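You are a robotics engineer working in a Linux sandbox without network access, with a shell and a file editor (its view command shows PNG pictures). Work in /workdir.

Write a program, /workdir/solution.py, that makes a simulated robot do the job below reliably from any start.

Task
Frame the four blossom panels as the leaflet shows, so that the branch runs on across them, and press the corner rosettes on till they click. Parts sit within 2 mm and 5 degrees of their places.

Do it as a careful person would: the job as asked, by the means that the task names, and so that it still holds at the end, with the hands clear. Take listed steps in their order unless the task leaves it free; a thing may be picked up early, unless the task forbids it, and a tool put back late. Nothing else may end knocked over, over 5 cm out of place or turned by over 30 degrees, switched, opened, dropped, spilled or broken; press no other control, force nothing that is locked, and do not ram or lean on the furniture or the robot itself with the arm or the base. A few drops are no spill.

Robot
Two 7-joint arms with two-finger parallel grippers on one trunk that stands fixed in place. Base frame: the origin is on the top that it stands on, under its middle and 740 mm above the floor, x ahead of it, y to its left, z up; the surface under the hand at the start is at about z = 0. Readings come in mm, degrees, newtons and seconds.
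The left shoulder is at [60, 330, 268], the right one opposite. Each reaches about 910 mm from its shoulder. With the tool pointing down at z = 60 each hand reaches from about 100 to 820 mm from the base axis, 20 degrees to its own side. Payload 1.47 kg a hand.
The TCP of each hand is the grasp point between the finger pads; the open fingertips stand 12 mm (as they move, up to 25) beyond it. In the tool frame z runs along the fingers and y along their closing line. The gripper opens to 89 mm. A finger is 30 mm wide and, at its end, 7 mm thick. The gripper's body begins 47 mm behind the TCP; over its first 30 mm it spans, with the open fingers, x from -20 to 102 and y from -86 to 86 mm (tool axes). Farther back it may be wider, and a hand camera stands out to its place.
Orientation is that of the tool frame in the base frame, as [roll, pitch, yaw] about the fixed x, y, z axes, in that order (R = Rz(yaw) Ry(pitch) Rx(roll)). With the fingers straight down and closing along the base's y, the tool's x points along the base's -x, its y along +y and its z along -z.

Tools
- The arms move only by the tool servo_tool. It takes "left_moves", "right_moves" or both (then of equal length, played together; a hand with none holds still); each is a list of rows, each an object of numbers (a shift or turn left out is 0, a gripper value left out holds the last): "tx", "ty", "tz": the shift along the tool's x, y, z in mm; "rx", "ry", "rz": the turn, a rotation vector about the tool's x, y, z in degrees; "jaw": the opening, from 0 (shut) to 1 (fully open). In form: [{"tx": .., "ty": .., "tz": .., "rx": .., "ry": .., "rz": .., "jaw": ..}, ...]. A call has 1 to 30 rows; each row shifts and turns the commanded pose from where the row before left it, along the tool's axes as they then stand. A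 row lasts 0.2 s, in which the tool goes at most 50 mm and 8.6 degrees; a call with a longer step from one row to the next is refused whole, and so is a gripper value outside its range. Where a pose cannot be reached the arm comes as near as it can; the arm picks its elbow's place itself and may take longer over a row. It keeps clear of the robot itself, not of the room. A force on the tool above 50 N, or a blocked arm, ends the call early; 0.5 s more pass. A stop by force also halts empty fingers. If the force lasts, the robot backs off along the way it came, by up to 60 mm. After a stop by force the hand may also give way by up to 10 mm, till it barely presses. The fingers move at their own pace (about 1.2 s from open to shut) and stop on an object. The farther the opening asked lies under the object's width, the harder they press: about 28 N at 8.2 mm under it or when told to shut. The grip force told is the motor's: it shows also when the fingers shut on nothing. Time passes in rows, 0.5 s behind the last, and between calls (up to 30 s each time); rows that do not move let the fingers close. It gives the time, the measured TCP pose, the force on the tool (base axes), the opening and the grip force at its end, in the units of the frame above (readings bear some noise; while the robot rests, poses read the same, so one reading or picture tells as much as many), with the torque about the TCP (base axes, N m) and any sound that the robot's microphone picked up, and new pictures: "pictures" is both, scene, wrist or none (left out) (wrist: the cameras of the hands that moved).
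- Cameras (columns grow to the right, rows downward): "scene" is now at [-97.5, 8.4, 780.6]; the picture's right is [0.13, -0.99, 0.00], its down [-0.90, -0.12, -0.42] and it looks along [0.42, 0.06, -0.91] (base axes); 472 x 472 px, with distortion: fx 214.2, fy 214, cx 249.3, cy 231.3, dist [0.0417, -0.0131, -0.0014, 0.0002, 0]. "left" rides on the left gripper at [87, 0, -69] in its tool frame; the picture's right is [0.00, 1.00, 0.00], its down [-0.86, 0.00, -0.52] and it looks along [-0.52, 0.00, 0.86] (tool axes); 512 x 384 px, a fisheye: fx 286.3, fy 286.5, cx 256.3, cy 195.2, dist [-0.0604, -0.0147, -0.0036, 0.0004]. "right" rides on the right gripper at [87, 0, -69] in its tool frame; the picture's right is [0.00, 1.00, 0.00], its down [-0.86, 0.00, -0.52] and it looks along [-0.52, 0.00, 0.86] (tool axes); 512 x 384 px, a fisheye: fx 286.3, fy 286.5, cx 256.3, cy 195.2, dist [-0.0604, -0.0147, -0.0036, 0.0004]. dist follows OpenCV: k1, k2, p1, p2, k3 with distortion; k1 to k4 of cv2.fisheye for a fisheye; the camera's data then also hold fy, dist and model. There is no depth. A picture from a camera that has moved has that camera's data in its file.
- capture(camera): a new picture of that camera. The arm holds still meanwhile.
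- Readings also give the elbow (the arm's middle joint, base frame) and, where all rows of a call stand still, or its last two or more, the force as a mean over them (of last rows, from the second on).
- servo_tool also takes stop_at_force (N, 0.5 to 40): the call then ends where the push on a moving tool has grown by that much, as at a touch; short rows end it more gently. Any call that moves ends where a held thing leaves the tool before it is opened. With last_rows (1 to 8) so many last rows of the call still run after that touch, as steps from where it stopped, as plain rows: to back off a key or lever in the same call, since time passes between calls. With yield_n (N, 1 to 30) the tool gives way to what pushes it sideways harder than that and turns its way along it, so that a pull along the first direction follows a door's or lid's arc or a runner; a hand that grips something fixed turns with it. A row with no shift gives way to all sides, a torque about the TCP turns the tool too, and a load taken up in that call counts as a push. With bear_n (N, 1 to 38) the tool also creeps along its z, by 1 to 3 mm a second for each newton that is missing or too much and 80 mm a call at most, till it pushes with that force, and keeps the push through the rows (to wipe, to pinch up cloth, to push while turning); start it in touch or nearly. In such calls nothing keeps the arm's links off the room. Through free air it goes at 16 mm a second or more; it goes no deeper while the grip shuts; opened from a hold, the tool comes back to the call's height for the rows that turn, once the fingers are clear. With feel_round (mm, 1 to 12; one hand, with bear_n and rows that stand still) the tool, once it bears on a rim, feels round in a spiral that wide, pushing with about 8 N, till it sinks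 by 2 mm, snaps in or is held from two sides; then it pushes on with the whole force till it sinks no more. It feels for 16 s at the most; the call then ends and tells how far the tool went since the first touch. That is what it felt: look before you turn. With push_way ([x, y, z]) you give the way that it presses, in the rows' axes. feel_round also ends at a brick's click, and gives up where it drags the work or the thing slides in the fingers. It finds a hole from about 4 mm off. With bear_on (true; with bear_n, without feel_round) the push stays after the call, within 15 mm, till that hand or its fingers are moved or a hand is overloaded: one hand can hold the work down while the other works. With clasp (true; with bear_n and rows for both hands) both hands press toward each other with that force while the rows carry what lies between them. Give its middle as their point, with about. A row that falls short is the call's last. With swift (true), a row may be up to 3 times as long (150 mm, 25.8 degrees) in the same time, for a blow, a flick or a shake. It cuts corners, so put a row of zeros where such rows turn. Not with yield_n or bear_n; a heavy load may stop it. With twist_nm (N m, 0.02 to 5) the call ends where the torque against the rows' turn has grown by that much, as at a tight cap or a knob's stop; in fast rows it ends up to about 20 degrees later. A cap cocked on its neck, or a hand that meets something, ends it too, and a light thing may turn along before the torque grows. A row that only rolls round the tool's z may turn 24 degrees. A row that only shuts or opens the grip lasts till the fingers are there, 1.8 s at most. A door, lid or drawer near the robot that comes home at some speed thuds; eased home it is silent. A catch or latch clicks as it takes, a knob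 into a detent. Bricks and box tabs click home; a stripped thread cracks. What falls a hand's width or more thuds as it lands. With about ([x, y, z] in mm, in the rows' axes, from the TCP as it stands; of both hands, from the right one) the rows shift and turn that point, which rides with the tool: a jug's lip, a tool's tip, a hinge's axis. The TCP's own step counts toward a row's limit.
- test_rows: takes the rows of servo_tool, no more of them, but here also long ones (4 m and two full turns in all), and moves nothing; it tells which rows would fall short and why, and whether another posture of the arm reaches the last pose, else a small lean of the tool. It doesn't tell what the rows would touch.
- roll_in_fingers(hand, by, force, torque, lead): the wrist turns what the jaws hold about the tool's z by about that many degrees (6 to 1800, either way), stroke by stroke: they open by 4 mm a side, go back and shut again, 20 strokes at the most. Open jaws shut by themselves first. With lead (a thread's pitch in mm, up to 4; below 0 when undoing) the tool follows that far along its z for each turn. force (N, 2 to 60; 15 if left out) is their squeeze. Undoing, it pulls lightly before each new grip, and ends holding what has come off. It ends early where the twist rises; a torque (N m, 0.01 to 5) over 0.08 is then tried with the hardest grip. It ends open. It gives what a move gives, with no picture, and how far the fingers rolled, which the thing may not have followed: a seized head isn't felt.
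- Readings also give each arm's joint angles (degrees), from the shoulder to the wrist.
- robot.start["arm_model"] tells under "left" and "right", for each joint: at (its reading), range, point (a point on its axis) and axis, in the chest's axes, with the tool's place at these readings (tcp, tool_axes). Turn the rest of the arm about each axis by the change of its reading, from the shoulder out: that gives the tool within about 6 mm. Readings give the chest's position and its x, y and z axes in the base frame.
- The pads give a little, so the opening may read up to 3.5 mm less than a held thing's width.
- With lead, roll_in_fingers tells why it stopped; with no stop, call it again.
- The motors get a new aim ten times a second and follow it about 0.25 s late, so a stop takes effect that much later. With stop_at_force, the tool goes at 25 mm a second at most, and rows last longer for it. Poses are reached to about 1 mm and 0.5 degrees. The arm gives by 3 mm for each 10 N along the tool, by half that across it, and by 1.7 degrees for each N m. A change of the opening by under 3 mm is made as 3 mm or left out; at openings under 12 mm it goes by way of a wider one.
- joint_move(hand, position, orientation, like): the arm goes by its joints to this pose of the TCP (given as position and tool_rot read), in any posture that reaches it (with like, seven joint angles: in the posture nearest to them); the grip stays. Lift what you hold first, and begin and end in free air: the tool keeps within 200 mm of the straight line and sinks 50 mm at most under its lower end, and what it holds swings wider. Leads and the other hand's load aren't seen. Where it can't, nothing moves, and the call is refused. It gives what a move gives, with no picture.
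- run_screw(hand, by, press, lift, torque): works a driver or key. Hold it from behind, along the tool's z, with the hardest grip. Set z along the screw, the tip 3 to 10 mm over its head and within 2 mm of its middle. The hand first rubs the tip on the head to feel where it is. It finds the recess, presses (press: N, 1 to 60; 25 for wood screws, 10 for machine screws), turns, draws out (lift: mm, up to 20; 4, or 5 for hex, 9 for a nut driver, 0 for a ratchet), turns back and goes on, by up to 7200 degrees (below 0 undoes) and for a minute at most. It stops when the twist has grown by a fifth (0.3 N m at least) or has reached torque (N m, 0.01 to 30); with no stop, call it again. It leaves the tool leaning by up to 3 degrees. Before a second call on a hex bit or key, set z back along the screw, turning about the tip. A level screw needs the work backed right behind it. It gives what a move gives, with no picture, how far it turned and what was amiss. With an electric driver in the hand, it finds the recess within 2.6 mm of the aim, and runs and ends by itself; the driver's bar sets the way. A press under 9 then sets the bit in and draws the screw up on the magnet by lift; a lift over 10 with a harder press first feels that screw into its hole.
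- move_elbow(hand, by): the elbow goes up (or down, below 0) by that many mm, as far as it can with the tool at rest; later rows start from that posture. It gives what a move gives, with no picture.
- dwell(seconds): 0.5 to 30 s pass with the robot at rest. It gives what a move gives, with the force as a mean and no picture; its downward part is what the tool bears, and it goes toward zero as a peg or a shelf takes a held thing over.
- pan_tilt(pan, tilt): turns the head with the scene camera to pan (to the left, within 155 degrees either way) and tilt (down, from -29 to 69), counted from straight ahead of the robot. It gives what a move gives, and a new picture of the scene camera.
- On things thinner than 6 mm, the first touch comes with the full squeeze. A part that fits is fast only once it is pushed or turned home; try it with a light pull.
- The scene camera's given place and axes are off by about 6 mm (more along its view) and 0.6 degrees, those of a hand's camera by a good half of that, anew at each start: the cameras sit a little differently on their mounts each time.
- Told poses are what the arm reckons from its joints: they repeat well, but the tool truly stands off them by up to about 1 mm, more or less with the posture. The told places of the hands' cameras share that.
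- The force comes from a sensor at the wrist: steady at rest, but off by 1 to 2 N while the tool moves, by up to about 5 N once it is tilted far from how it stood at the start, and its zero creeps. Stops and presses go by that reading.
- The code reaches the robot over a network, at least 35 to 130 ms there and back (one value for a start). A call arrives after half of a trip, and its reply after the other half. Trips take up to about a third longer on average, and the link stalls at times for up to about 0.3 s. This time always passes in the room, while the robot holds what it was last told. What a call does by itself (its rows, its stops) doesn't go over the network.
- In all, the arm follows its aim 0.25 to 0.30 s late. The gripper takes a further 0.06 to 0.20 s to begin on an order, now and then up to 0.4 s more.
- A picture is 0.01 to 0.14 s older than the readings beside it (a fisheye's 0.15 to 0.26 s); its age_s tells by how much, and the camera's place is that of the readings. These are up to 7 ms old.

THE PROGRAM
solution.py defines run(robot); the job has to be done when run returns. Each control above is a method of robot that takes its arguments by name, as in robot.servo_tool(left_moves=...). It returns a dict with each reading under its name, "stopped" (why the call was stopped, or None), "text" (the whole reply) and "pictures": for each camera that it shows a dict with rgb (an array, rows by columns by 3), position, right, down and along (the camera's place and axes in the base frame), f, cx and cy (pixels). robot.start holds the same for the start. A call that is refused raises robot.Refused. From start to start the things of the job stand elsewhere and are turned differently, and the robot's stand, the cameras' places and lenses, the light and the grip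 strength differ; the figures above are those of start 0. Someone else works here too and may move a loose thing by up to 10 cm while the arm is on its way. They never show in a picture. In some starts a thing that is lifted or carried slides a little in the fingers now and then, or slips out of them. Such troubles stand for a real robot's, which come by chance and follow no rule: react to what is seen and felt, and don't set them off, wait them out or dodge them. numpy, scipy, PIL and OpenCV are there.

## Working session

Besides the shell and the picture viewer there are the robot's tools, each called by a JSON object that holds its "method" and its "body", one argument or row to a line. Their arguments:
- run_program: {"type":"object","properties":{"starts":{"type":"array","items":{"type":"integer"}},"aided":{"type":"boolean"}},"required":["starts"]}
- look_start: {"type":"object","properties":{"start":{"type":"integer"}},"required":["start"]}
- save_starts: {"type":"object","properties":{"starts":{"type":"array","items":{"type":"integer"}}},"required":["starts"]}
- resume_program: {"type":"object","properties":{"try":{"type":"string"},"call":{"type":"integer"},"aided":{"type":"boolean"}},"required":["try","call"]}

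Start 0 reads:
clock: 0.0
left_position: [434.6, 159.8, 257.2]
left_tool_rot: [-180.0, 0.0, 180.0]
left_ft_force: [0.0, 0.0, 0.0]
left_wrist_torque: [0.0, 0.0, 0.0]
left_finger_gap: 88.8
left_grasp_force: 0.2
left_joint angles: [39.3, -12.5, -13.7, 124.9, -3.2, 67.3, -152.8]
left_elbow: [56.9, 348.0, 565.1]
right_position: [357.2, -161.1, 325.8]
right_tool_rot: [180.0, -0.1, 179.9]
right_ft_force: [0.0, 0.0, 0.0]
right_wrist_torque: [0.0, 0.0, 0.0]
right_finger_gap: 88.8
right_grasp_force: 0.0
right_joint angles: [60.1, -29.7, -23.4, 126.0, -11.4, 81.8, -138.8]
right_elbow: [27.0, -430.1, 546.1]
chest position: [0.0, 0.0, 268.0]
chest axes: [[1.0, 0.0, 0.0], [0.0, 1.0, 0.0], [0.0, 0.0, 1.0]]
head pan, tilt: [7.6, 65.1]
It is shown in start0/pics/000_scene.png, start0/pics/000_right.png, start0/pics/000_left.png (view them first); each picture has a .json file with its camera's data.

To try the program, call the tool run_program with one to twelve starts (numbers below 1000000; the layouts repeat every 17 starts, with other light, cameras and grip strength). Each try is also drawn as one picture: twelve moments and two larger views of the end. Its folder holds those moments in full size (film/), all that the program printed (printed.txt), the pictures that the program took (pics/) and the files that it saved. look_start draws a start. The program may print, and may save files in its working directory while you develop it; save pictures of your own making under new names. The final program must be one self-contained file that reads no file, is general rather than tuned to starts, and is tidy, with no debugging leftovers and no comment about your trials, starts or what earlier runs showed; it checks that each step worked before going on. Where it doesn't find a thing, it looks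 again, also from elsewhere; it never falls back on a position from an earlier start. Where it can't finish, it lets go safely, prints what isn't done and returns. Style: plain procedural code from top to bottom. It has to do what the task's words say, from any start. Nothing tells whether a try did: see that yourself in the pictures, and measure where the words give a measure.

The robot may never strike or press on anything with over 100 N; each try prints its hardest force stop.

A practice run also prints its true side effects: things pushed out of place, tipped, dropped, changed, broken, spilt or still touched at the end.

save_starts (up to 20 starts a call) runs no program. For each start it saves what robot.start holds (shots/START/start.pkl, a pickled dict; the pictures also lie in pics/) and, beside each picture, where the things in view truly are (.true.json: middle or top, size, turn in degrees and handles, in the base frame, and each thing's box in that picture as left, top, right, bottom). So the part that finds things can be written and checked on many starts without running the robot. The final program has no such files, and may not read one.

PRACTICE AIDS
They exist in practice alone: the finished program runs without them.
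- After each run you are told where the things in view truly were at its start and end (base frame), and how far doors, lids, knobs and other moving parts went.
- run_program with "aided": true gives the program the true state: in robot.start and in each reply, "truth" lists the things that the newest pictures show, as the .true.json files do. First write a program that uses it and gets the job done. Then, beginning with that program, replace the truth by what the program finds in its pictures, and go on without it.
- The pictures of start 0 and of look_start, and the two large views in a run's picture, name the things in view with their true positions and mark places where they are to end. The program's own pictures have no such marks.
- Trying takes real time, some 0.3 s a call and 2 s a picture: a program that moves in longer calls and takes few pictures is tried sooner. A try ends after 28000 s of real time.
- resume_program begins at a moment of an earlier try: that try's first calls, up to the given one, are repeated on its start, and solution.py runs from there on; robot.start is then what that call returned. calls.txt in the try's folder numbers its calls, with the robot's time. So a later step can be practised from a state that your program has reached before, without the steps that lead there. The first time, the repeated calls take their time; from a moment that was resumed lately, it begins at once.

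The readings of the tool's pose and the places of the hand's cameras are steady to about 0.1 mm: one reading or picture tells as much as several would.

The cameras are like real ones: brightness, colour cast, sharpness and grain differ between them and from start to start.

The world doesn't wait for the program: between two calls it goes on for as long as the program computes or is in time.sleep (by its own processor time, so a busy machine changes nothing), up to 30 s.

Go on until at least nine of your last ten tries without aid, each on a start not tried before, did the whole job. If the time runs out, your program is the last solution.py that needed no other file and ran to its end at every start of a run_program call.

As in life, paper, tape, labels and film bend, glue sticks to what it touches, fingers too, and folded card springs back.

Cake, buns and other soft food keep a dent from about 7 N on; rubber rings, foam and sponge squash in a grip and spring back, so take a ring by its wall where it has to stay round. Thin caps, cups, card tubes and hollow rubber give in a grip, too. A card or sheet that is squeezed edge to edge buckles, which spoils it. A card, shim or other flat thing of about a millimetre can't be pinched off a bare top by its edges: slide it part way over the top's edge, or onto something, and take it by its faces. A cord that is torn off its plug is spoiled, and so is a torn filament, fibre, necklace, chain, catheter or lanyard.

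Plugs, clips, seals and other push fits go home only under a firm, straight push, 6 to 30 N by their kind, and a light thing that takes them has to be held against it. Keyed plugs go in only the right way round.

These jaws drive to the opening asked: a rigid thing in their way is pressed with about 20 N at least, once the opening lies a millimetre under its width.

```bash
cd /workdir; ls -laR . | head -50; cat start0/pics/*.json; nproc; python3 -V
```

```text
.:
total 16
drwxr-xr-x  4 agent agent 4096 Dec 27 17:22 .
drwxr-xr-x 22 root  root  4096 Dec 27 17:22 ..
drwxr-xr-x  2 agent agent 4096 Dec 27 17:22 pics
drwxr-xr-x  3 agent agent 4096 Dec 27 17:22 start0

./pics:
total 8
drwxr-xr-x 2 agent agent 4096 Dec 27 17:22 .
drwxr-xr-x 4 agent agent 4096 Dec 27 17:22 ..

./start0:
total 12
drwxr-xr-x 3 agent agent 4096 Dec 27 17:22 .
drwxr-xr-x 4 agent agent 4096 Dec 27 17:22 ..
drwxr-xr-x 2 agent agent 4096 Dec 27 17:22 pics

./start0/pics:
total 912
drwxr-xr-x 2 agent agent   4096 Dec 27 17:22 .
drwxr-xr-x 3 agent agent   4096 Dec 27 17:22 ..
-rw-r--r-- 1 agent agent    270 Jan  1  1970 000_left.json
-rw-r--r-- 1 agent agent 305925 Jan  1  1970 000_left.png
-rw-r--r-- 1 agent agent    273 Jan  1  1970 000_right.json
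-rw-r--r-- 1 agent agent 311927 Jan  1  1970 000_right.png
-rw-r--r-- 1 agent agent    270 Jan  1  1970 000_scene.json
-rw-r--r-- 1 agent agent 287273 Jan  1  1970 000_scene.png
{"position": [346.3, 160.0, 326.1], "right": [0.0001, 1.0, -0.001], "down": [0.8558, 0.0003, 0.5174], "along": [0.5174, -0.0009, -0.8558], "f": 286.3, "cx": 256.3, "cy": 195.2, "fy": 286.5, "dist": [-0.0604, -0.0147, -0.0036, 0.0004], "model": "fisheye", "age_s": 0.185}{"position": [270.7, -161.9, 395.3], "right": [0.0017, 1.0, -0.0006], "down": [0.8561, -0.0012, 0.5167], "along": [0.5167, -0.0014, -0.8561], "f": 286.3, "cx": 256.3, "cy": 195.2, "fy": 286.5, "dist": [-0.0604, -0.0147, -0.0036, 0.0004], "model": "fisheye", "age_s": 0.163}{"position": [-97.5, 8.4, 780.6], "right": [0.1327, -0.9912, 0.0], "down": [-0.899, -0.1204, -0.4211], "along": [0.4174, 0.0559, -0.907], "f": 214.2, "cx": 249.3, "cy": 231.3, "fy": 214.0, "dist": [0.0417, -0.0131, -0.0014, 0.0002, 0], "model": "radial", "age_s": 0.053}2
Python 3.13.15
```

View /workdir/start0/pics/000_scene.png

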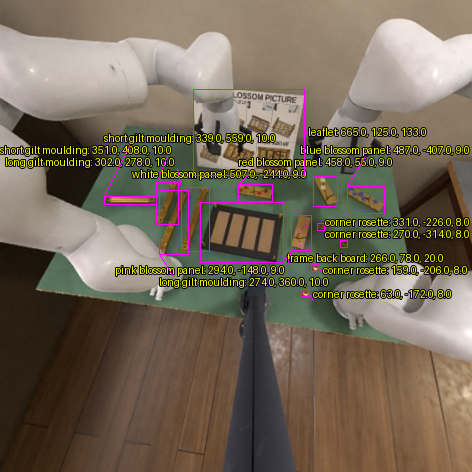

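View /workdir/start0/pics/000_right.png

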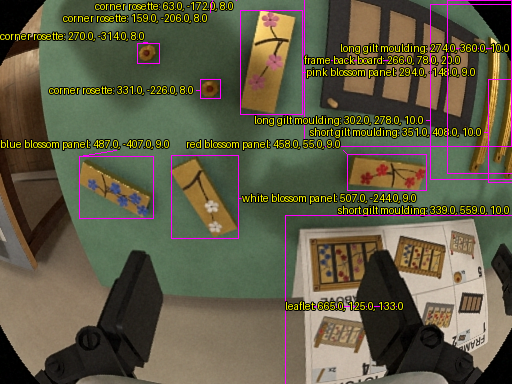

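View /workdir/start0/pics/000_left.png

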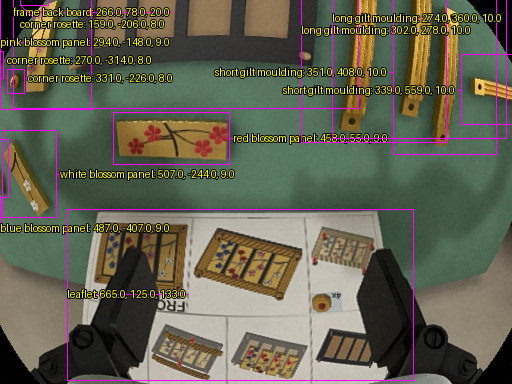

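{"method": "save_starts", "body": {
  "starts": [0,1,2,3,4,5,6,7,8,9,10,11,12,13,14,15,16]
}}

```text
shots/0: start.pkl, pics/000_scene.true.json, pics/000_right.true.json, pics/000_left.true.json
shots/1: start.pkl, pics/000_scene.true.json, pics/000_right.true.json, pics/000_left.true.json
shots/2: start.pkl, pics/000_scene.true.json, pics/000_right.true.json, pics/000_left.true.json
shots/3: start.pkl, pics/000_scene.true.json, pics/000_right.true.json, pics/000_left.true.json
shots/4: start.pkl, pics/000_scene.true.json, pics/000_right.true.json, pics/000_left.true.json
shots/5: start.pkl, pics/000_scene.true.json, pics/000_right.true.json, pics/000_left.true.json
shots/6: start.pkl, pics/000_scene.true.json, pics/000_right.true.json, pics/000_left.true.json
shots/7: start.pkl, pics/000_scene.true.json, pics/000_right.true.json, pics/000_left.true.json
shots/8: start.pkl, pics/000_scene.true.json, pics/000_right.true.json, pics/000_left.true.json
shots/9: start.pkl, pics/000_scene.true.json, pics/000_right.true.json, pics/000_left.true.json
shots/10: start.pkl, pics/000_scene.true.json, pics/000_right.true.json, pics/000_left.true.json
shots/11: start.pkl, pics/000_scene.true.json, pics/000_right.true.json, pics/000_left.true.json
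shots/12: start.pkl, pics/000_scene.true.json, pics/000_right.true.json, pics/000_left.true.json
shots/13: start.pkl, pics/000_scene.true.json, pics/000_right.true.json, pics/000_left.true.json
shots/14: start.pkl, pics/000_scene.true.json, pics/000_right.true.json, pics/000_left.true.json
shots/15: start.pkl, pics/000_scene.true.json, pics/000_right.true.json, pics/000_left.true.json
shots/16: start.pkl, pics/000_scene.true.json, pics/000_right.true.json, pics/000_left.true.json
```

{"method": "look_start", "body": {
  "start": 1
}}

```text
clock: 0.0
left_position: [541.9, 356.0, 239.5]
left_tool_rot: [179.9, 0.0, 180.0]
left_ft_force: [0.0, 0.0, 0.0]
left_wrist_torque: [0.0, 0.0, 0.0]
left_finger_gap: 88.8
left_grasp_force: 0.0
left_joint angles: [100.5, -44.8, -82.0, 109.4, -44.9, 81.7, -150.2]
left_elbow: [147.9, 518.1, 481.0]
right_position: [379.7, -94.9, 325.9]
right_tool_rot: [180.0, 0.0, 180.0]
right_ft_force: [0.0, 0.0, 0.0]
right_wrist_torque: [0.0, 0.0, 0.0]
right_finger_gap: 88.8
right_grasp_force: 0.0
right_joint angles: [49.6, -16.3, -11.4, 117.3, -3.3, 78.8, -140.7]
right_elbow: [47.1, -362.1, 564.0]
chest position: [-0.1, -0.1, 268.1]
chest axes: [[1.0, 0.0, 0.0], [0.0, 1.0, 0.0], [0.0, 0.0, 1.0]]
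head pan, tilt: [14.1, 63.7]
pictures: runs/002_start1/pics/000_scene.png, runs/002_start1/pics/000_right.png, runs/002_start1/pics/000_left.png
```

```bash
cd /workdir; ls shots/0 shots/0/pics runs/*; cat shots/0/pics/000_scene.true.json; python3 -c "
import pickle
d=pickle.load(open('shots/0/start.pkl','rb'))
for k,v in d.items():
    if k=='pictures':
        for c,p in v.items(): print(c,{a:(b if a!='rgb' else b.shape) for a,b in p.items()})
    else: print(k,repr(v))
"
```

```text
runs/002_start1:
pics

shots/0:
pics
start.pkl

shots/0/pics:
000_left.json
000_left.png
000_left.true.json
000_right.json
000_right.png
000_right.true.json
000_scene.json
000_scene.png
000_scene.true.json
{"time_s": 0.0, "things": [{"name": "frame back board", "centre": [266.0, 78.0, 20.0], "size": [292.0, 200.0, 40.0], "yaw": -93.0, "tilt": 0, "foot_top_z": [0.0, 40.0], "box": [200, 202, 283, 262]}, {"name": "white blossom panel", "centre": [507.0, -244.0, 9.0], "size": [46.0, 140.0, 19.0], "yaw": -65.0, "tilt": 0, "foot_top_z": [0.0, 19.0], "box": [313, 176, 337, 206]}, {"name": "pink blossom panel", "centre": [294.0, -148.0, 9.0], "size": [46.0, 140.0, 19.0], "yaw": -101.0, "tilt": 0, "foot_top_z": [0.0, 19.0], "box": [291, 215, 311, 250]}, {"name": "red blossom panel", "centre": [458.0, 55.0, 9.0], "size": [46.0, 141.0, 19.0], "yaw": -4.0, "tilt": 0, "foot_top_z": [0.0, 19.0], "box": [238, 184, 272, 201]}, {"name": "blue blossom panel", "centre": [487.0, -407.0, 9.0], "size": [46.0, 145.0, 19.0], "yaw": 150.0, "tilt": 0, "foot_top_z": [0.0, 19.0], "box": [347, 186, 384, 213]}, {"name": "long gilt moulding", "centre": [302.0, 278.0, 10.0], "size": [292.0, 24.0, 20.0], "yaw": -3.0, "tilt": 0, "foot_top_z": [0.0, 20.0], "box": [181, 187, 209, 251]}, {"name": "short gilt moulding", "centre":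 [351.0, 408.0, 10.0], "size": [200.0, 24.0, 20.0], "yaw": 180.0, "tilt": 0, "foot_top_z": [0.0, 20.0], "box": [156, 182, 178, 224]}, {"name": "long gilt moulding", "centre": [274.0, 360.0, 10.0], "size": [292.0, 24.0, 20.0], "yaw": -3.0, "tilt": 0, "foot_top_z": [0.0, 20.0], "box": [159, 190, 188, 254]}, {"name": "short gilt moulding", "centre": [339.0, 559.0, 10.0], "size": [200.0, 24.0, 20.0], "yaw": 98.0, "tilt": 0, "foot_top_z": [0.0, 20.0], "box": [104, 196, 156, 204]}, {"name": "corner rosette", "centre": [270.0, -314.0, 8.0], "size": [26.0, 26.0, 15.0], "yaw": 31.0, "tilt": 0, "foot_top_z": [0.0, 15.0], "box": [340, 240, 347, 247]}, {"name": "corner rosette", "centre": [63.0, -172.0, 8.0], "size": [26.0, 26.0, 15.0], "yaw": -54.0, "tilt": 0, "foot_top_z": [0.0, 15.0], "box": [301, 289, 309, 296]}, {"name": "corner rosette", "centre": [159.0, -206.0, 8.0], "size": [26.0, 26.0, 15.0], "yaw": -160.0, "tilt": 0, "foot_top_z": [0.0, 15.0], "box": [311, 264, 319, 271]}, {"name": "corner rosette", "centre": [331.0, -226.0, 8.0], "size": [26.0, 26.0, 15.0], "yaw": 110.0, "tilt": 0, "foot_top_z": [0.0, 15.0], "box": [317, 223, 324, 230]}, {"name": "leaflet", "centre": [665.0, 125.0, 133.0], "size": [420.0, 193.0, 265.0], "yaw": -89.0, "tilt": 0, "foot_top_z": [0.0, 265.0], "box": [193, 89, 304, 175]}]}stopped None
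text 'clock: 0.0\nleft_position: [434.6, 159.8, 257.2]\nleft_tool_rot: [-180.0, 0.0, 180.0]\nleft_ft_force: [0.0, 0.0, 0.0]\nleft_wrist_torque: [0.0, 0.0, 0.0]\nleft_finger_gap: 88.8\nleft_grasp_force: 0.2\nleft_joint angles: [39.3, -12.5, -13.7, 124.9, -3.2, 67.3, -152.8]\nleft_elbow: [56.9, 348.0, 565.1]\nright_position: [357.2, -161.1, 325.8]\nright_tool_rot: [180.0, -0.1, 179.9]\nright_ft_force: [0.0, 0.0, 0.0]\nright_wrist_torque: [0.0, 0.0, 0.0]\nright_finger_gap: 88.8\nright_grasp_force: 0.0\nright_joint angles: [60.1, -29.7, -23.4, 126.0, -11.4, 81.8, -138.8]\nright_elbow: [27.0, -430.1, 546.1]\nchest position: [0.0, 0.0, 268.0]\nchest axes: [[1.0, 0.0, 0.0], [0.0, 1.0, 0.0], [0.0, 0.0, 1.0]]\nhead pan, tilt: [7.6, 65.1]'
clock 0.0
left_position [434.6, 159.8, 257.2]
left_tool_rot [-180.0, 0.0, 180.0]
left_ft_force [0.0, 0.0, 0.0]
left_wrist_torque [0.0, 0.0, 0.0]
left_finger_gap 88.8
left_grasp_force 0.2
left_joint angles [39.3, -12.5, -13.7, 124.9, -3.2, 67.3, -152.8]
left_elbow [56.9, 348.0, 565.1]
right_position [357.2, -161.1, 325.8]
right_tool_rot [180.0, -0.1, 179.9]
right_ft_force [0.0, 0.0, 0.0]
right_wrist_torque [0.0, 0.0, 0.0]
right_finger_gap 88.8
right_grasp_force 0.0
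right_joint angles [60.1, -29.7, -23.4, 126.0, -11.4, 81.8, -138.8]
right_elbow [27.0, -430.1, 546.1]
chest position [0.0, 0.0, 268.0]
chest axes [[1.0, 0.0, 0.0], [0.0, 1.0, 0.0], [0.0, 0.0, 1.0]]
head pan, tilt [7.6, 65.1]
scene {'position': array([-97.5,   8.4, 780.6]), 'right': array([ 0.1327, -0.9912,  0.    ]), 'down': array([-0.899 , -0.1204, -0.4211]), 'along': array([ 0.4174,  0.0559, -0.907 ]), 'f': 214.2, 'cx': 249.3, 'cy': 231.3, 'fy': 214.0, 'dist': array([ 0.0417, -0.0131, -0.0014,  0.0002,  0.    ]), 'model': 'radial', 'age_s': 0.053, 'rgb': (472, 472, 3)}
right {'position': array([ 270.7, -161.9,  395.3]), 'right': array([ 1.7e-03,  1.0e+00, -6.0e-04]), 'down': array([ 0.8561, -0.0012,  0.5167]), 'along': array([ 0.5167, -0.0014, -0.8561]), 'f': 286.3, 'cx': 256.3, 'cy': 195.2, 'fy': 286.5, 'dist': array([-0.0604, -0.0147, -0.0036,  0.0004]), 'model': 'fisheye', 'age_s': 0.163, 'rgb': (384, 512, 3)}
left {'position': array([346.3, 160. , 326.1]), 'right': array([ 1.e-04,  1.e+00, -1.e-03]), 'down': array([8.558e-01, 3.000e-04, 5.174e-01]), 'along': array([ 0.5174, -0.0009, -0.8558]), 'f': 286.3, 'cx': 256.3, 'cy': 195.2, 'fy': 286.5, 'dist': array([-0.0604, -0.0147, -0.0036,  0.0004]), 'model': 'fisheye', 'age_s': 0.185, 'rgb': (384, 512, 3)}
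arm_model {'left': {'at': [39.27, -12.5, -13.68, 124.92, -3.19, 67.27, -152.85], 'range': [[-175.0, 175.0], [-116.0, 118.0], [-175.0, 175.0], [-3.0, 181.0], [-175.0, 175.0], [-95.0, 178.0], [-175.0, 175.0]], 'point': [[60.0, 330.0, 0.0], [60.0, 330.0, 0.0], [10.9, 370.1, 286.1], [57.3, 348.2, 297.1], [367.0, 194.4, 236.2], [367.0, 194.4, 236.2], [434.7, 159.7, 139.2]], 'axis': [[0.0, 0.0, -1.0], [0.633, 0.7742, 0.0], [0.1675, -0.137, -0.9763], [0.4362, 0.8984, -0.0512], [-0.8208, 0.4206, 0.3864], [0.4561, 0.8899, 0.0001], [-0.0001, -0.0001, 1.0]], 'slides': [False, False, False, False, False, False, False], 'tcp': [434.7, 159.7, -10.6], 'tool_axes': [[-1.0, -0.0004, -0.0001], [-0.0004, 1.0, 0.0001], [0.0001, 0.0001, -1.0]]}, 'right': {'at': [60.08, -29.66, -23.41, 125.97, -11.4, 81.83, -138.8], 'range': [[-175.0, 175.0], [-116.0, 118.0], [-175.0, 175.0], [-3.0, 181.0], [-175.0, 175.0], [-95.0, 178.0], [-175.0, 175.0]], 'point': [[60.0, -330.0, 0.0], [60.0, -330.0, 0.0], [-12.3, -455.7, 254.6], [26.6, -429.8, 278.5], [300.3, -211.3, 304.7], [300.3, -211.3, 304.7], [357.4, -161.3, 207.7]], 'axis': [[0.0, 0.0, 1.0], [-0.8667, 0.4988, 0.0], [-0.2468, -0.4289, 0.869], [-0.6233, 0.7569, 0.1966], [0.7455, 0.651, -0.1429], [-0.6576, 0.7533, 0.001], [-0.0012, 0.0002, -1.0]], 'slides': [False, False, False, False, False, False, False], 'tcp': [357.2, -161.2, 57.9], 'tool_axes': [[-1.0, 0.0015, 0.0012], [0.0015, 1.0, 0.0002], [-0.0012, 0.0002, -1.0]]}}
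```

View /workdir/runs/002_start1/pics/000_scene.png

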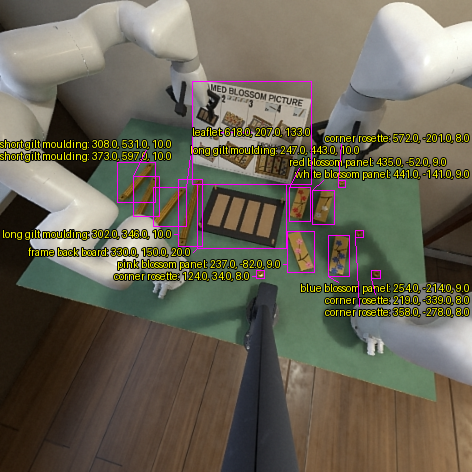

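```bash
cd /workdir; mkdir -p dev; cat > dev/survey.py <<'E'
import pickle, json, numpy as np, cv2
ims=[]
for s in range(17):
    d=pickle.load(open(f'shots/{s}/start.pkl','rb'))
    T={}
    for c in ('scene','left','right'):
        for t in json.load(open(f'shots/{s}/pics/000_{c}.true.json'))['things']:
            T[(t['name'],tuple(t['centre']))]=t
    print('---',s,len(T),d['left_position'],d['right_position'],d['text'].split('\n')[-1], d['pictures']['scene']['position'], d['left_tool_rot'])
    for k,t in sorted(T.items()): print('   ',t['name'],t['centre'],t['size'],t['yaw'],t['tilt'], {k:v for k,v in t.items() if k not in('name','centre','size','yaw','tilt','box','foot_top_z')} or '')
    ims.append(d['pictures']['scene']['rgb'][20:340])
ims.append(ims[0]*0)
for i in range(2):
    m=np.vstack([np.hstack(ims[i*9+r*3:i*9+r*3+3]) for r in range(3)])
    cv2.imwrite(f'dev/scene{i}.png',m[...,::-1])
E
python3 dev/survey.py
```

```text
--- 0 14 [434.6, 159.8, 257.2] [357.2, -161.1, 325.8] head pan, tilt: [7.6, 65.1] [-97.5   8.4 780.6] [-180.0, 0.0, 180.0]
    blue blossom panel [487.0, -407.0, 9.0] [46.0, 145.0, 19.0] 150.0 0 
    corner rosette [63.0, -172.0, 8.0] [26.0, 26.0, 15.0] -54.0 0 
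    corner rosette [159.0, -206.0, 8.0] [26.0, 26.0, 15.0] -160.0 0 
    corner rosette [270.0, -314.0, 8.0] [26.0, 26.0, 15.0] 31.0 0 
    corner rosette [331.0, -226.0, 8.0] [26.0, 26.0, 15.0] 110.0 0 
    frame back board [266.0, 78.0, 20.0] [292.0, 200.0, 40.0] -93.0 0 
    leaflet [665.0, 125.0, 133.0] [420.0, 193.0, 265.0] -89.0 0 
    long gilt moulding [274.0, 360.0, 10.0] [292.0, 24.0, 20.0] -3.0 0 
    long gilt moulding [302.0, 278.0, 10.0] [292.0, 24.0, 20.0] -3.0 0 
    pink blossom panel [294.0, -148.0, 9.0] [46.0, 140.0, 19.0] -101.0 0 
    red blossom panel [458.0, 55.0, 9.0] [46.0, 141.0, 19.0] -4.0 0 
    short gilt moulding [339.0, 559.0, 10.0] [200.0, 24.0, 20.0] 98.0 0 
    short gilt moulding [351.0, 408.0, 10.0] [200.0, 24.0, 20.0] 180.0 0 
    white blossom panel [507.0, -244.0, 9.0] [46.0, 140.0, 19.0] -65.0 0 
--- 1 14 [541.9, 356.0, 239.5] [379.7, -94.9, 325.9] head pan, tilt: [14.1, 63.7] [-97.   15.9 782.2] [179.9, 0.0, 180.0]
    blue blossom panel [254.0, -214.0, 9.0] [46.0, 145.0, 19.0] -94.0 0 
    corner rosette [124.0, 34.0, 8.0] [26.0, 26.0, 15.0] -116.0 0 
    corner rosette [219.0, -339.0, 8.0] [26.0, 26.0, 15.0] 140.0 0 
    corner rosette [358.0, -278.0, 8.0] [26.0, 26.0, 15.0] 89.0 0 
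    corner rosette [572.0, -201.0, 8.0] [26.0, 26.0, 15.0] 155.0 0 
    frame back board [330.0, 150.0, 20.0] [292.0, 200.0, 40.0] -90.0 0 
    leaflet [618.0, 207.0, 133.0] [420.0, 193.0, 265.0] -91.0 0 
    long gilt moulding [247.0, 443.0, 10.0] [292.0, 24.0, 20.0] -13.0 0 
    long gilt moulding [302.0, 346.0, 10.0] [292.0, 24.0, 20.0] 7.0 0 
    pink blossom panel [237.0, -82.0, 9.0] [46.0, 140.0, 19.0] -61.0 0 
    red blossom panel [435.0, -52.0, 9.0] [46.0, 141.0, 19.0] 84.0 0 
    short gilt moulding [308.0, 531.0, 10.0] [200.0, 24.0, 20.0] 2.0 0 
    short gilt moulding [373.0, 597.0, 10.0] [200.0, 24.0, 20.0] -12.0 0 
    white blossom panel [441.0, -141.0, 9.0] [46.0, 140.0, 19.0] 83.0 0 
--- 2 14 [422.5, 187.7, 306.8] [353.7, -167.5, 327.7] head pan, tilt: [2.8, 61.2] [-91.9   3.4 785.1] [180.0, -0.1, 179.9]
    blue blossom panel [349.0, -191.0, 9.0] [46.0, 145.0, 19.0] -100.0 0 
    corner rosette [139.0, -256.0, 8.0] [26.0, 26.0, 15.0] 124.0 0 
    corner rosette [224.0, -221.0, 8.0] [26.0, 26.0, 15.0] 158.0 0 
    corner rosette [360.0, -281.0, 8.0] [26.0, 26.0, 15.0] -87.0 0 
    corner rosette [526.0, -298.0, 8.0] [26.0, 26.0, 15.0] 87.0 0 
    frame back board [341.0, 110.0, 20.0] [292.0, 200.0, 40.0] 26.0 0 
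    leaflet [659.0, 88.0, 133.0] [420.0, 193.0, 265.0] -92.0 0 
    long gilt moulding [338.0, 309.0, 10.0] [292.0, 24.0, 20.0] 2.0 0 
    long gilt moulding [409.0, 369.0, 10.0] [292.0, 24.0, 20.0] -1.0 0 
    pink blossom panel [253.0, -101.0, 9.0] [46.0, 140.0, 19.0] -87.0 0 
    red blossom panel [559.0, -193.0, 9.0] [46.0, 141.0, 19.0] 75.0 0 
    short gilt moulding [380.0, 416.0, 10.0] [200.0, 24.0, 20.0] 0.0 0 
    short gilt moulding [409.0, 509.0, 10.0] [200.0, 24.0, 20.0] -179.0 0 
    white blossom panel [394.0, -420.0, 9.0] [46.0, 140.0, 19.0] -143.0 0 
--- 3 14 [458.9, 59.4, 276.0] [429.6, -243.3, 281.9] head pan, tilt: [0.2, 62.6] [-9.380e+01  2.000e-01  7.834e+02] [-180.0, 0.0, 180.0]
    blue blossom panel [526.0, -329.0, 9.0] [46.0, 145.0, 19.0] 129.0 0 
    corner rosette [282.0, -312.0, 8.0] [26.0, 26.0, 15.0] -149.0 0 
    corner rosette [349.0, -346.0, 8.0] [26.0, 26.0, 15.0] -58.0 0 
    corner rosette [408.0, -291.0, 8.0] [26.0, 26.0, 15.0] 89.0 0 
    corner rosette [600.0, -229.0, 8.0] [26.0, 26.0, 15.0] -73.0 0 
    frame back board [331.0, -13.0, 20.0] [292.0, 200.0, 40.0] -14.0 0 
    leaflet [663.0, 58.0, 133.0] [420.0, 193.0, 265.0] -90.0 0 
    long gilt moulding [297.0, 254.0, 10.0] [292.0, 24.0, 20.0] 8.0 0 
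    long gilt moulding [341.0, 179.0, 10.0] [292.0, 24.0, 20.0] -3.0 0 
    pink blossom panel [250.0, -224.0, 9.0] [46.0, 140.0, 19.0] -62.0 0 
    red blossom panel [425.0, -218.0, 9.0] [46.0, 141.0, 19.0] 87.0 0 
    short gilt moulding [385.0, 464.0, 10.0] [200.0, 24.0, 20.0] -17.0 0 
    short gilt moulding [394.0, 349.0, 10.0] [200.0, 24.0, 20.0] 8.0 0 
    white blossom panel [477.0, -487.0, 9.0] [46.0, 140.0, 19.0] -111.0 0 
--- 4 14 [460.6, -45.4, 241.8] [94.2, -729.1, 278.6] head pan, tilt: [-17.9, 54.4] [-87.6 -23.4 793.6] [180.0, 0.1, -180.0]
    blue blossom panel [92.0, -539.0, 9.0] [46.0, 145.0, 19.0] 147.0 0 
    corner rosette [135.0, -412.0, 8.0] [26.0, 26.0, 15.0] 130.0 0 
    corner rosette [337.0, -466.0, 8.0] [26.0, 26.0, 15.0] -90.0 0 
    corner rosette [348.0, -206.0, 8.0] [26.0, 26.0, 15.0] -88.0 0 
    corner rosette [351.0, -291.0, 8.0] [26.0, 26.0, 15.0] 53.0 0 
    frame back board [284.0, -49.0, 20.0] [292.0, 200.0, 40.0] -1.0 0 
    leaflet [667.0, -20.0, 133.0] [420.0, 193.0, 265.0] -92.0 0 
    long gilt moulding [379.0, 164.0, 10.0] [292.0, 24.0, 20.0] -2.0 0 
    long gilt moulding [401.0, 115.0, 10.0] [292.0, 24.0, 20.0] 1.0 0 
    pink blossom panel [169.0, -242.0, 9.0] [46.0, 140.0, 19.0] -176.0 0 
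    red blossom panel [286.0, -576.0, 9.0] [46.0, 141.0, 19.0] -104.0 0 
    short gilt moulding [348.0, 380.0, 10.0] [200.0, 24.0, 20.0] -3.0 0 
    short gilt moulding [404.0, 258.0, 10.0] [200.0, 24.0, 20.0] 4.0 0 
    white blossom panel [650.0, -335.0, 9.0] [46.0, 140.0, 19.0] -147.0 0 
--- 5 14 [417.3, 200.0, 290.6] [383.4, -78.0, 292.4] head pan, tilt: [6.4, 58.1] [-88.6   8.  788.8] [180.0, 0.0, 180.0]
    blue blossom panel [487.0, -381.0, 9.0] [46.0, 145.0, 19.0] 95.0 0 
    corner rosette [203.0, -300.0, 8.0] [26.0, 26.0, 15.0] 91.0 0 
    corner rosette [207.0, -119.0, 8.0] [26.0, 26.0, 15.0] 35.0 0 
    corner rosette [229.0, -186.0, 8.0] [26.0, 26.0, 15.0] 45.0 0 
    corner rosette [340.0, -227.0, 8.0] [26.0, 26.0, 15.0] 11.0 0 
    frame back board [365.0, 200.0, 20.0] [292.0, 200.0, 40.0] -175.0 0 
    leaflet [666.0, 169.0, 133.0] [420.0, 193.0, 265.0] -90.0 0 
    long gilt moulding [356.0, 360.0, 10.0] [292.0, 24.0, 20.0] -2.0 0 
    long gilt moulding [406.0, 528.0, 10.0] [292.0, 24.0, 20.0] -6.0 0 
    pink blossom panel [285.0, -39.0, 9.0] [46.0, 140.0, 19.0] -160.0 0 
    red blossom panel [534.0, -98.0, 9.0] [46.0, 141.0, 19.0] 94.0 0 
    short gilt moulding [366.0, 425.0, 10.0] [200.0, 24.0, 20.0] -2.0 0 
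    short gilt moulding [397.0, 469.0, 10.0] [200.0, 24.0, 20.0] 0.0 0 
    white blossom panel [615.0, -208.0, 9.0] [46.0, 140.0, 19.0] 96.0 0 
--- 6 14 [403.8, 467.2, 333.2] [389.9, 34.7, 277.6] head pan, tilt: [16.5, 63.0] [-96.9  18.6 783. ] [-180.0, 0.0, -180.0]
    blue blossom panel [149.0, -43.0, 9.0] [46.0, 145.0, 19.0] -92.0 0 
    corner rosette [179.0, 115.0, 8.0] [26.0, 26.0, 15.0] 110.0 0 
    corner rosette [187.0, -200.0, 8.0] [26.0, 26.0, 15.0] 3.0 0 
    corner rosette [218.0, -280.0, 8.0] [26.0, 26.0, 15.0] -7.0 0 
    corner rosette [281.0, -276.0, 8.0] [26.0, 26.0, 15.0] 16.0 0 
    frame back board [396.0, 244.0, 20.0] [292.0, 200.0, 40.0] -2.0 0 
    leaflet [669.0, 219.0, 133.0] [420.0, 193.0, 265.0] -91.0 0 
    long gilt moulding [255.0, 402.0, 10.0] [292.0, 24.0, 20.0] 0.0 0 
    long gilt moulding [267.0, 455.0, 10.0] [292.0, 24.0, 20.0] -4.0 0 
    pink blossom panel [562.0, -208.0, 9.0] [46.0, 140.0, 19.0] -169.0 0 
    red blossom panel [364.0, 62.0, 9.0] [46.0, 141.0, 19.0] -128.0 0 
    short gilt moulding [304.0, 576.0, 10.0] [200.0, 24.0, 20.0] -175.0 0 
    short gilt moulding [388.0, 517.0, 10.0] [200.0, 24.0, 20.0] 0.0 0 
    white blossom panel [401.0, -122.0, 9.0] [46.0, 140.0, 19.0] -32.0 0 
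--- 7 14 [388.5, -49.6, 277.4] [68.2, -730.2, 347.1] head pan, tilt: [-6.9, 61.1] [-92.3  -8.2 785.3] [-179.9, 0.0, -180.0]
    blue blossom panel [190.0, -489.0, 9.0] [46.0, 145.0, 19.0] 166.0 0 
    corner rosette [263.0, -543.0, 8.0] [26.0, 26.0, 15.0] -142.0 0 
    corner rosette [271.0, -403.0, 8.0] [26.0, 26.0, 15.0] -9.0 0 
    corner rosette [294.0, -480.0, 8.0] [26.0, 26.0, 15.0] 82.0 0 
    corner rosette [446.0, -286.0, 8.0] [26.0, 26.0, 15.0] 33.0 0 
    frame back board [236.0, -114.0, 20.0] [292.0, 200.0, 40.0] 153.0 0 
    leaflet [659.0, 16.0, 133.0] [420.0, 193.0, 265.0] -90.0 0 
    long gilt moulding [388.0, 160.0, 10.0] [292.0, 24.0, 20.0] 4.0 0 
    long gilt moulding [389.0, 90.0, 10.0] [292.0, 24.0, 20.0] -8.0 0 
    pink blossom panel [253.0, -321.0, 9.0] [46.0, 140.0, 19.0] -80.0 0 
    red blossom panel [458.0, -376.0, 9.0] [46.0, 141.0, 19.0] 76.0 0 
    short gilt moulding [274.0, 385.0, 10.0] [200.0, 24.0, 20.0] -134.0 0 
    short gilt moulding [357.0, 235.0, 10.0] [200.0, 24.0, 20.0] -2.0 0 
    white blossom panel [668.0, -325.0, 9.0] [46.0, 140.0, 19.0] 80.0 0 
--- 8 14 [462.8, -6.9, 308.1] [373.7, -369.8, 313.2] head pan, tilt: [5.5, 64.3] [-96.2   6.2 781.5] [180.0, 0.0, -180.0]
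    blue blossom panel [301.0, -265.0, 9.0] [46.0, 145.0, 19.0] 102.0 0 
    corner rosette [189.0, -214.0, 8.0] [26.0, 26.0, 15.0] 127.0 0 
    corner rosette [233.0, -416.0, 8.0] [26.0, 26.0, 15.0] 162.0 0 
    corner rosette [392.0, -383.0, 8.0] [26.0, 26.0, 15.0] -94.0 0 
    corner rosette [485.0, -172.0, 8.0] [26.0, 26.0, 15.0] 25.0 0 
    frame back board [338.0, -43.0, 20.0] [292.0, 200.0, 40.0] -88.0 0 
    leaflet [621.0, 118.0, 133.0] [420.0, 193.0, 265.0] -90.0 0 
    long gilt moulding [286.0, 207.0, 10.0] [292.0, 24.0, 20.0] -1.0 0 
    long gilt moulding [310.0, 260.0, 10.0] [292.0, 24.0, 20.0] 179.0 0 
    pink blossom panel [109.0, -14.0, 9.0] [46.0, 140.0, 19.0] 158.0 0 
    red blossom panel [499.0, -426.0, 9.0] [46.0, 141.0, 19.0] -105.0 0 
    short gilt moulding [325.0, 455.0, 10.0] [200.0, 24.0, 20.0] 136.0 0 
    short gilt moulding [352.0, 317.0, 10.0] [200.0, 24.0, 20.0] 1.0 0 
    white blossom panel [513.0, -287.0, 9.0] [46.0, 140.0, 19.0] 85.0 0 
--- 9 14 [81.1, 730.1, 283.2] [457.4, 70.1, 250.1] head pan, tilt: [19.7, 64.3] [-99.7  21.6 781.5] [179.9, 0.0, 180.0]
    blue blossom panel [372.0, -170.0, 9.0] [46.0, 145.0, 19.0] -32.0 0 
    corner rosette [89.0, -96.0, 8.0] [26.0, 26.0, 15.0] -76.0 0 
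    corner rosette [141.0, -190.0, 8.0] [26.0, 26.0, 15.0] -42.0 0 
    corner rosette [239.0, -124.0, 8.0] [26.0, 26.0, 15.0] 40.0 0 
    corner rosette [267.0, -181.0, 8.0] [26.0, 26.0, 15.0] -14.0 0 
    frame back board [336.0, 272.0, 20.0] [292.0, 200.0, 40.0] 91.0 0 
    leaflet [612.0, 323.0, 133.0] [420.0, 193.0, 265.0] -92.0 0 
    long gilt moulding [309.0, 457.0, 10.0] [292.0, 24.0, 20.0] 2.0 0 
    long gilt moulding [312.0, 515.0, 10.0] [292.0, 24.0, 20.0] 1.0 0 
    pink blossom panel [266.0, -17.0, 9.0] [46.0, 140.0, 19.0] 64.0 0 
    red blossom panel [509.0, 30.0, 9.0] [46.0, 141.0, 19.0] 85.0 0 
    short gilt moulding [274.0, 703.0, 10.0] [200.0, 24.0, 20.0] -134.0 0 
    short gilt moulding [306.0, 582.0, 10.0] [200.0, 24.0, 20.0] 1.0 0 
    white blossom panel [551.0, -98.0, 9.0] [46.0, 140.0, 19.0] -61.0 0 
--- 10 14 [392.0, 245.4, 281.1] [388.3, -50.8, 284.8] head pan, tilt: [1.5, 59.6] [-89.9   1.8 787. ] [179.8, 0.0, 179.8]
    blue blossom panel [240.0, 326.0, 9.0] [46.0, 145.0, 19.0] 162.0 0 
    corner rosette [139.0, 72.0, 8.0] [26.0, 26.0, 15.0] 21.0 0 
    corner rosette [193.0, -53.0, 8.0] [26.0, 26.0, 15.0] -13.0 0 
    corner rosette [195.0, 193.0, 8.0] [26.0, 26.0, 15.0] 139.0 0 
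    corner rosette [432.0, -234.0, 8.0] [26.0, 26.0, 15.0] 90.0 0 
    frame back board [449.0, 140.0, 20.0] [292.0, 200.0, 40.0] -140.0 0 
    leaflet [705.0, 54.0, 133.0] [420.0, 193.0, 265.0] -131.0 0 
    long gilt moulding [556.0, 303.0, 10.0] [292.0, 24.0, 20.0] -49.0 0 
    long gilt moulding [598.0, 355.0, 10.0] [292.0, 24.0, 20.0] -42.0 0 
    pink blossom panel [256.0, -100.0, 9.0] [46.0, 140.0, 19.0] -42.0 0 
    red blossom panel [438.0, -137.0, 9.0] [46.0, 141.0, 19.0] -144.0 0 
    short gilt moulding [647.0, 436.0, 10.0] [200.0, 24.0, 20.0] -54.0 0 
    short gilt moulding [726.0, 483.0, 10.0] [200.0, 24.0, 20.0] 153.0 0 
    white blossom panel [203.0, -307.0, 9.0] [46.0, 140.0, 19.0] -62.0 0 
--- 11 14 [463.3, -15.2, 330.5] [357.5, -408.3, 317.1] head pan, tilt: [0.4, 64.7] [-9.64e+01  4.00e-01  7.81e+02] [-179.9, 0.1, 180.0]
    blue blossom panel [195.0, -329.0, 9.0] [46.0, 145.0, 19.0] -66.0 0 
    corner rosette [306.0, -396.0, 8.0] [26.0, 26.0, 15.0] 119.0 0 
    corner rosette [393.0, -490.0, 8.0] [26.0, 26.0, 15.0] 53.0 0 
    corner rosette [530.0, -289.0, 8.0] [26.0, 26.0, 15.0] -41.0 0 
    corner rosette [625.0, -423.0, 8.0] [26.0, 26.0, 15.0] -172.0 0 
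    frame back board [330.0, -33.0, 20.0] [292.0, 200.0, 40.0] -93.0 0 
    leaflet [610.0, -34.0, 133.0] [420.0, 193.0, 265.0] -88.0 0 
    long gilt moulding [340.0, 150.0, 10.0] [292.0, 24.0, 20.0] 0.0 0 
    long gilt moulding [341.0, 205.0, 10.0] [292.0, 24.0, 20.0] 5.0 0 
    pink blossom panel [100.0, -189.0, 9.0] [46.0, 140.0, 19.0] 105.0 0 
    red blossom panel [381.0, -273.0, 9.0] [46.0, 141.0, 19.0] -83.0 0 
    short gilt moulding [139.0, 351.0, 10.0] [200.0, 24.0, 20.0] 87.0 0 
    short gilt moulding [343.0, 260.0, 10.0] [200.0, 24.0, 20.0] 0.0 0 
    white blossom panel [472.0, -386.0, 9.0] [46.0, 140.0, 19.0] -98.0 0 
--- 12 14 [372.1, 121.5, 320.1] [429.4, -173.2, 300.1] head pan, tilt: [6.9, 61.5] [-92.9   8.1 784.7] [180.0, 0.0, 180.0]
    blue blossom panel [284.0, -416.0, 9.0] [46.0, 145.0, 19.0] 108.0 0 
    corner rosette [174.0, -169.0, 8.0] [26.0, 26.0, 15.0] 6.0 0 
    corner rosette [287.0, -289.0, 8.0] [26.0, 26.0, 15.0] -18.0 0 
    corner rosette [365.0, -322.0, 8.0] [26.0, 26.0, 15.0] -50.0 0 
    corner rosette [532.0, -32.0, 8.0] [26.0, 26.0, 15.0] 167.0 0 
    frame back board [266.0, 99.0, 20.0] [292.0, 200.0, 40.0] 32.0 0 
    leaflet [661.0, 148.0, 133.0] [420.0, 193.0, 265.0] -90.0 0 
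    long gilt moulding [391.0, 296.0, 10.0] [292.0, 24.0, 20.0] 3.0 0 
    long gilt moulding [395.0, 365.0, 10.0] [292.0, 24.0, 20.0] 5.0 0 
    pink blossom panel [333.0, -168.0, 9.0] [46.0, 140.0, 19.0] -139.0 0 
    red blossom panel [541.0, -361.0, 9.0] [46.0, 141.0, 19.0] 13.0 0 
    short gilt moulding [357.0, 429.0, 10.0] [200.0, 24.0, 20.0] -3.0 0 
    short gilt moulding [394.0, 571.0, 10.0] [200.0, 24.0, 20.0] -108.0 0 
    white blossom panel [597.0, -146.0, 9.0] [46.0, 140.0, 19.0] 119.0 0 
--- 13 14 [462.5, 14.5, 313.7] [417.9, -332.1, 262.9] head pan, tilt: [3.8, 63.7] [-95.3   4.3 782.2] [-180.0, 0.0, 180.0]
    blue blossom panel [184.0, -204.0, 9.0] [46.0, 145.0, 19.0] -73.0 0 
    corner rosette [153.0, -76.0, 8.0] [26.0, 26.0, 15.0] -15.0 0 
    corner rosette [244.0, -365.0, 8.0] [26.0, 26.0, 15.0] -44.0 0 
    corner rosette [332.0, -497.0, 8.0] [26.0, 26.0, 15.0] 125.0 0 
    corner rosette [528.0, -373.0, 8.0] [26.0, 26.0, 15.0] 68.0 0 
    frame back board [367.0, 66.0, 20.0] [292.0, 200.0, 40.0] 79.0 0 
    leaflet [607.0, 7.0, 133.0] [420.0, 193.0, 265.0] -90.0 0 
    long gilt moulding [280.0, 470.0, 10.0] [292.0, 24.0, 20.0] -168.0 0 
    long gilt moulding [319.0, 269.0, 10.0] [292.0, 24.0, 20.0] 3.0 0 
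    pink blossom panel [150.0, 36.0, 9.0] [46.0, 140.0, 19.0] -156.0 0 
    red blossom panel [414.0, -192.0, 9.0] [46.0, 141.0, 19.0] 96.0 0 
    short gilt moulding [265.0, 389.0, 10.0] [200.0, 24.0, 20.0] -176.0 0 
    short gilt moulding [330.0, 316.0, 10.0] [200.0, 24.0, 20.0] 0.0 0 
    white blossom panel [348.0, -322.0, 9.0] [46.0, 140.0, 19.0] -151.0 0 
--- 14 14 [415.3, 310.1, 292.5] [450.9, -103.2, 250.9] head pan, tilt: [8.3, 62.8] [-94.7   9.5 783.2] [-180.0, 0.0, -179.9]
    blue blossom panel [76.0, 140.0, 9.0] [46.0, 145.0, 19.0] -23.0 0 
    corner rosette [45.0, -125.0, 8.0] [26.0, 26.0, 15.0] 105.0 0 
    corner rosette [76.0, -53.0, 8.0] [26.0, 26.0, 15.0] -77.0 0 
    corner rosette [137.0, -2.0, 8.0] [26.0, 26.0, 15.0] 173.0 0 
    corner rosette [302.0, -291.0, 8.0] [26.0, 26.0, 15.0] 56.0 0 
    frame back board [357.0, 242.0, 20.0] [292.0, 200.0, 40.0] 116.0 0 
    leaflet [650.0, -13.0, 133.0] [420.0, 193.0, 265.0] -135.0 0 
    long gilt moulding [558.0, 400.0, 10.0] [292.0, 24.0, 20.0] 142.0 0 
    long gilt moulding [578.0, 284.0, 10.0] [292.0, 24.0, 20.0] -50.0 0 
    pink blossom panel [245.0, 39.0, 9.0] [46.0, 140.0, 19.0] -139.0 0 
    red blossom panel [377.0, -127.0, 9.0] [46.0, 141.0, 19.0] 31.0 0 
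    short gilt moulding [700.0, 376.0, 10.0] [200.0, 24.0, 20.0] -57.0 0 
    short gilt moulding [761.0, 499.0, 10.0] [200.0, 24.0, 20.0] -73.0 0 
    white blossom panel [211.0, -124.0, 9.0] [46.0, 140.0, 19.0] -158.0 0 
--- 15 14 [380.8, 91.4, 341.2] [376.7, -268.4, 293.9] head pan, tilt: [-3.7, 62.2] [-93.3  -4.3 783.8] [-180.0, 0.0, 180.0]
    blue blossom panel [353.0, -299.0, 9.0] [46.0, 145.0, 19.0] -63.0 0 
    corner rosette [129.0, -18.0, 8.0] [26.0, 26.0, 15.0] 51.0 0 
    corner rosette [232.0, -442.0, 8.0] [26.0, 26.0, 15.0] 106.0 0 
    corner rosette [478.0, -194.0, 8.0] [26.0, 26.0, 15.0] -89.0 0 
    corner rosette [529.0, -233.0, 8.0] [26.0, 26.0, 15.0] -69.0 0 
    frame back board [341.0, -5.0, 20.0] [292.0, 200.0, 40.0] 95.0 0 
    leaflet [667.0, 84.0, 133.0] [420.0, 193.0, 265.0] -91.0 0 
    long gilt moulding [351.0, 207.0, 10.0] [292.0, 24.0, 20.0] 3.0 0 
    long gilt moulding [400.0, 274.0, 10.0] [292.0, 24.0, 20.0] 0.0 0 
    pink blossom panel [391.0, -473.0, 9.0] [46.0, 140.0, 19.0] 73.0 0 
    red blossom panel [502.0, -66.0, 9.0] [46.0, 141.0, 19.0] 9.0 0 
    short gilt moulding [366.0, 390.0, 10.0] [200.0, 24.0, 20.0] 178.0 0 
    short gilt moulding [397.0, 327.0, 10.0] [200.0, 24.0, 20.0] 0.0 0 
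    white blossom panel [531.0, -380.0, 9.0] [46.0, 140.0, 19.0] -176.0 0 
--- 16 14 [490.0, 20.2, 286.9] [377.0, -267.8, 343.2] head pan, tilt: [0.2, 59.9] [-9.030e+01  3.000e-01  7.866e+02] [180.0, 0.1, -180.0]
    blue blossom panel [248.0, -408.0, 9.0] [46.0, 145.0, 19.0] -166.0 0 
    corner rosette [370.0, -277.0, 8.0] [26.0, 26.0, 15.0] 0.0 0 
    corner rosette [380.0, -422.0, 8.0] [26.0, 26.0, 15.0] -114.0 0 
    corner rosette [405.0, -507.0, 8.0] [26.0, 26.0, 15.0] -136.0 0 
    corner rosette [555.0, -413.0, 8.0] [26.0, 26.0, 15.0] 9.0 0 
    frame back board [276.0, 19.0, 20.0] [292.0, 200.0, 40.0] -12.0 0 
    leaflet [664.0, 113.0, 133.0] [420.0, 193.0, 265.0] -91.0 0 
    long gilt moulding [397.0, 197.0, 10.0] [292.0, 24.0, 20.0] 174.0 0 
    long gilt moulding [399.0, 262.0, 10.0] [292.0, 24.0, 20.0] 2.0 0 
    pink blossom panel [210.0, -188.0, 9.0] [46.0, 140.0, 19.0] -89.0 0 
    red blossom panel [616.0, -153.0, 9.0] [46.0, 141.0, 19.0] 79.0 0 
    short gilt moulding [379.0, 442.0, 10.0] [200.0, 24.0, 20.0] -148.0 0 
    short gilt moulding [423.0, 337.0, 10.0] [200.0, 24.0, 20.0] 3.0 0 
    white blossom panel [482.0, -297.0, 9.0] [46.0, 140.0, 19.0] 94.0 0 
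```

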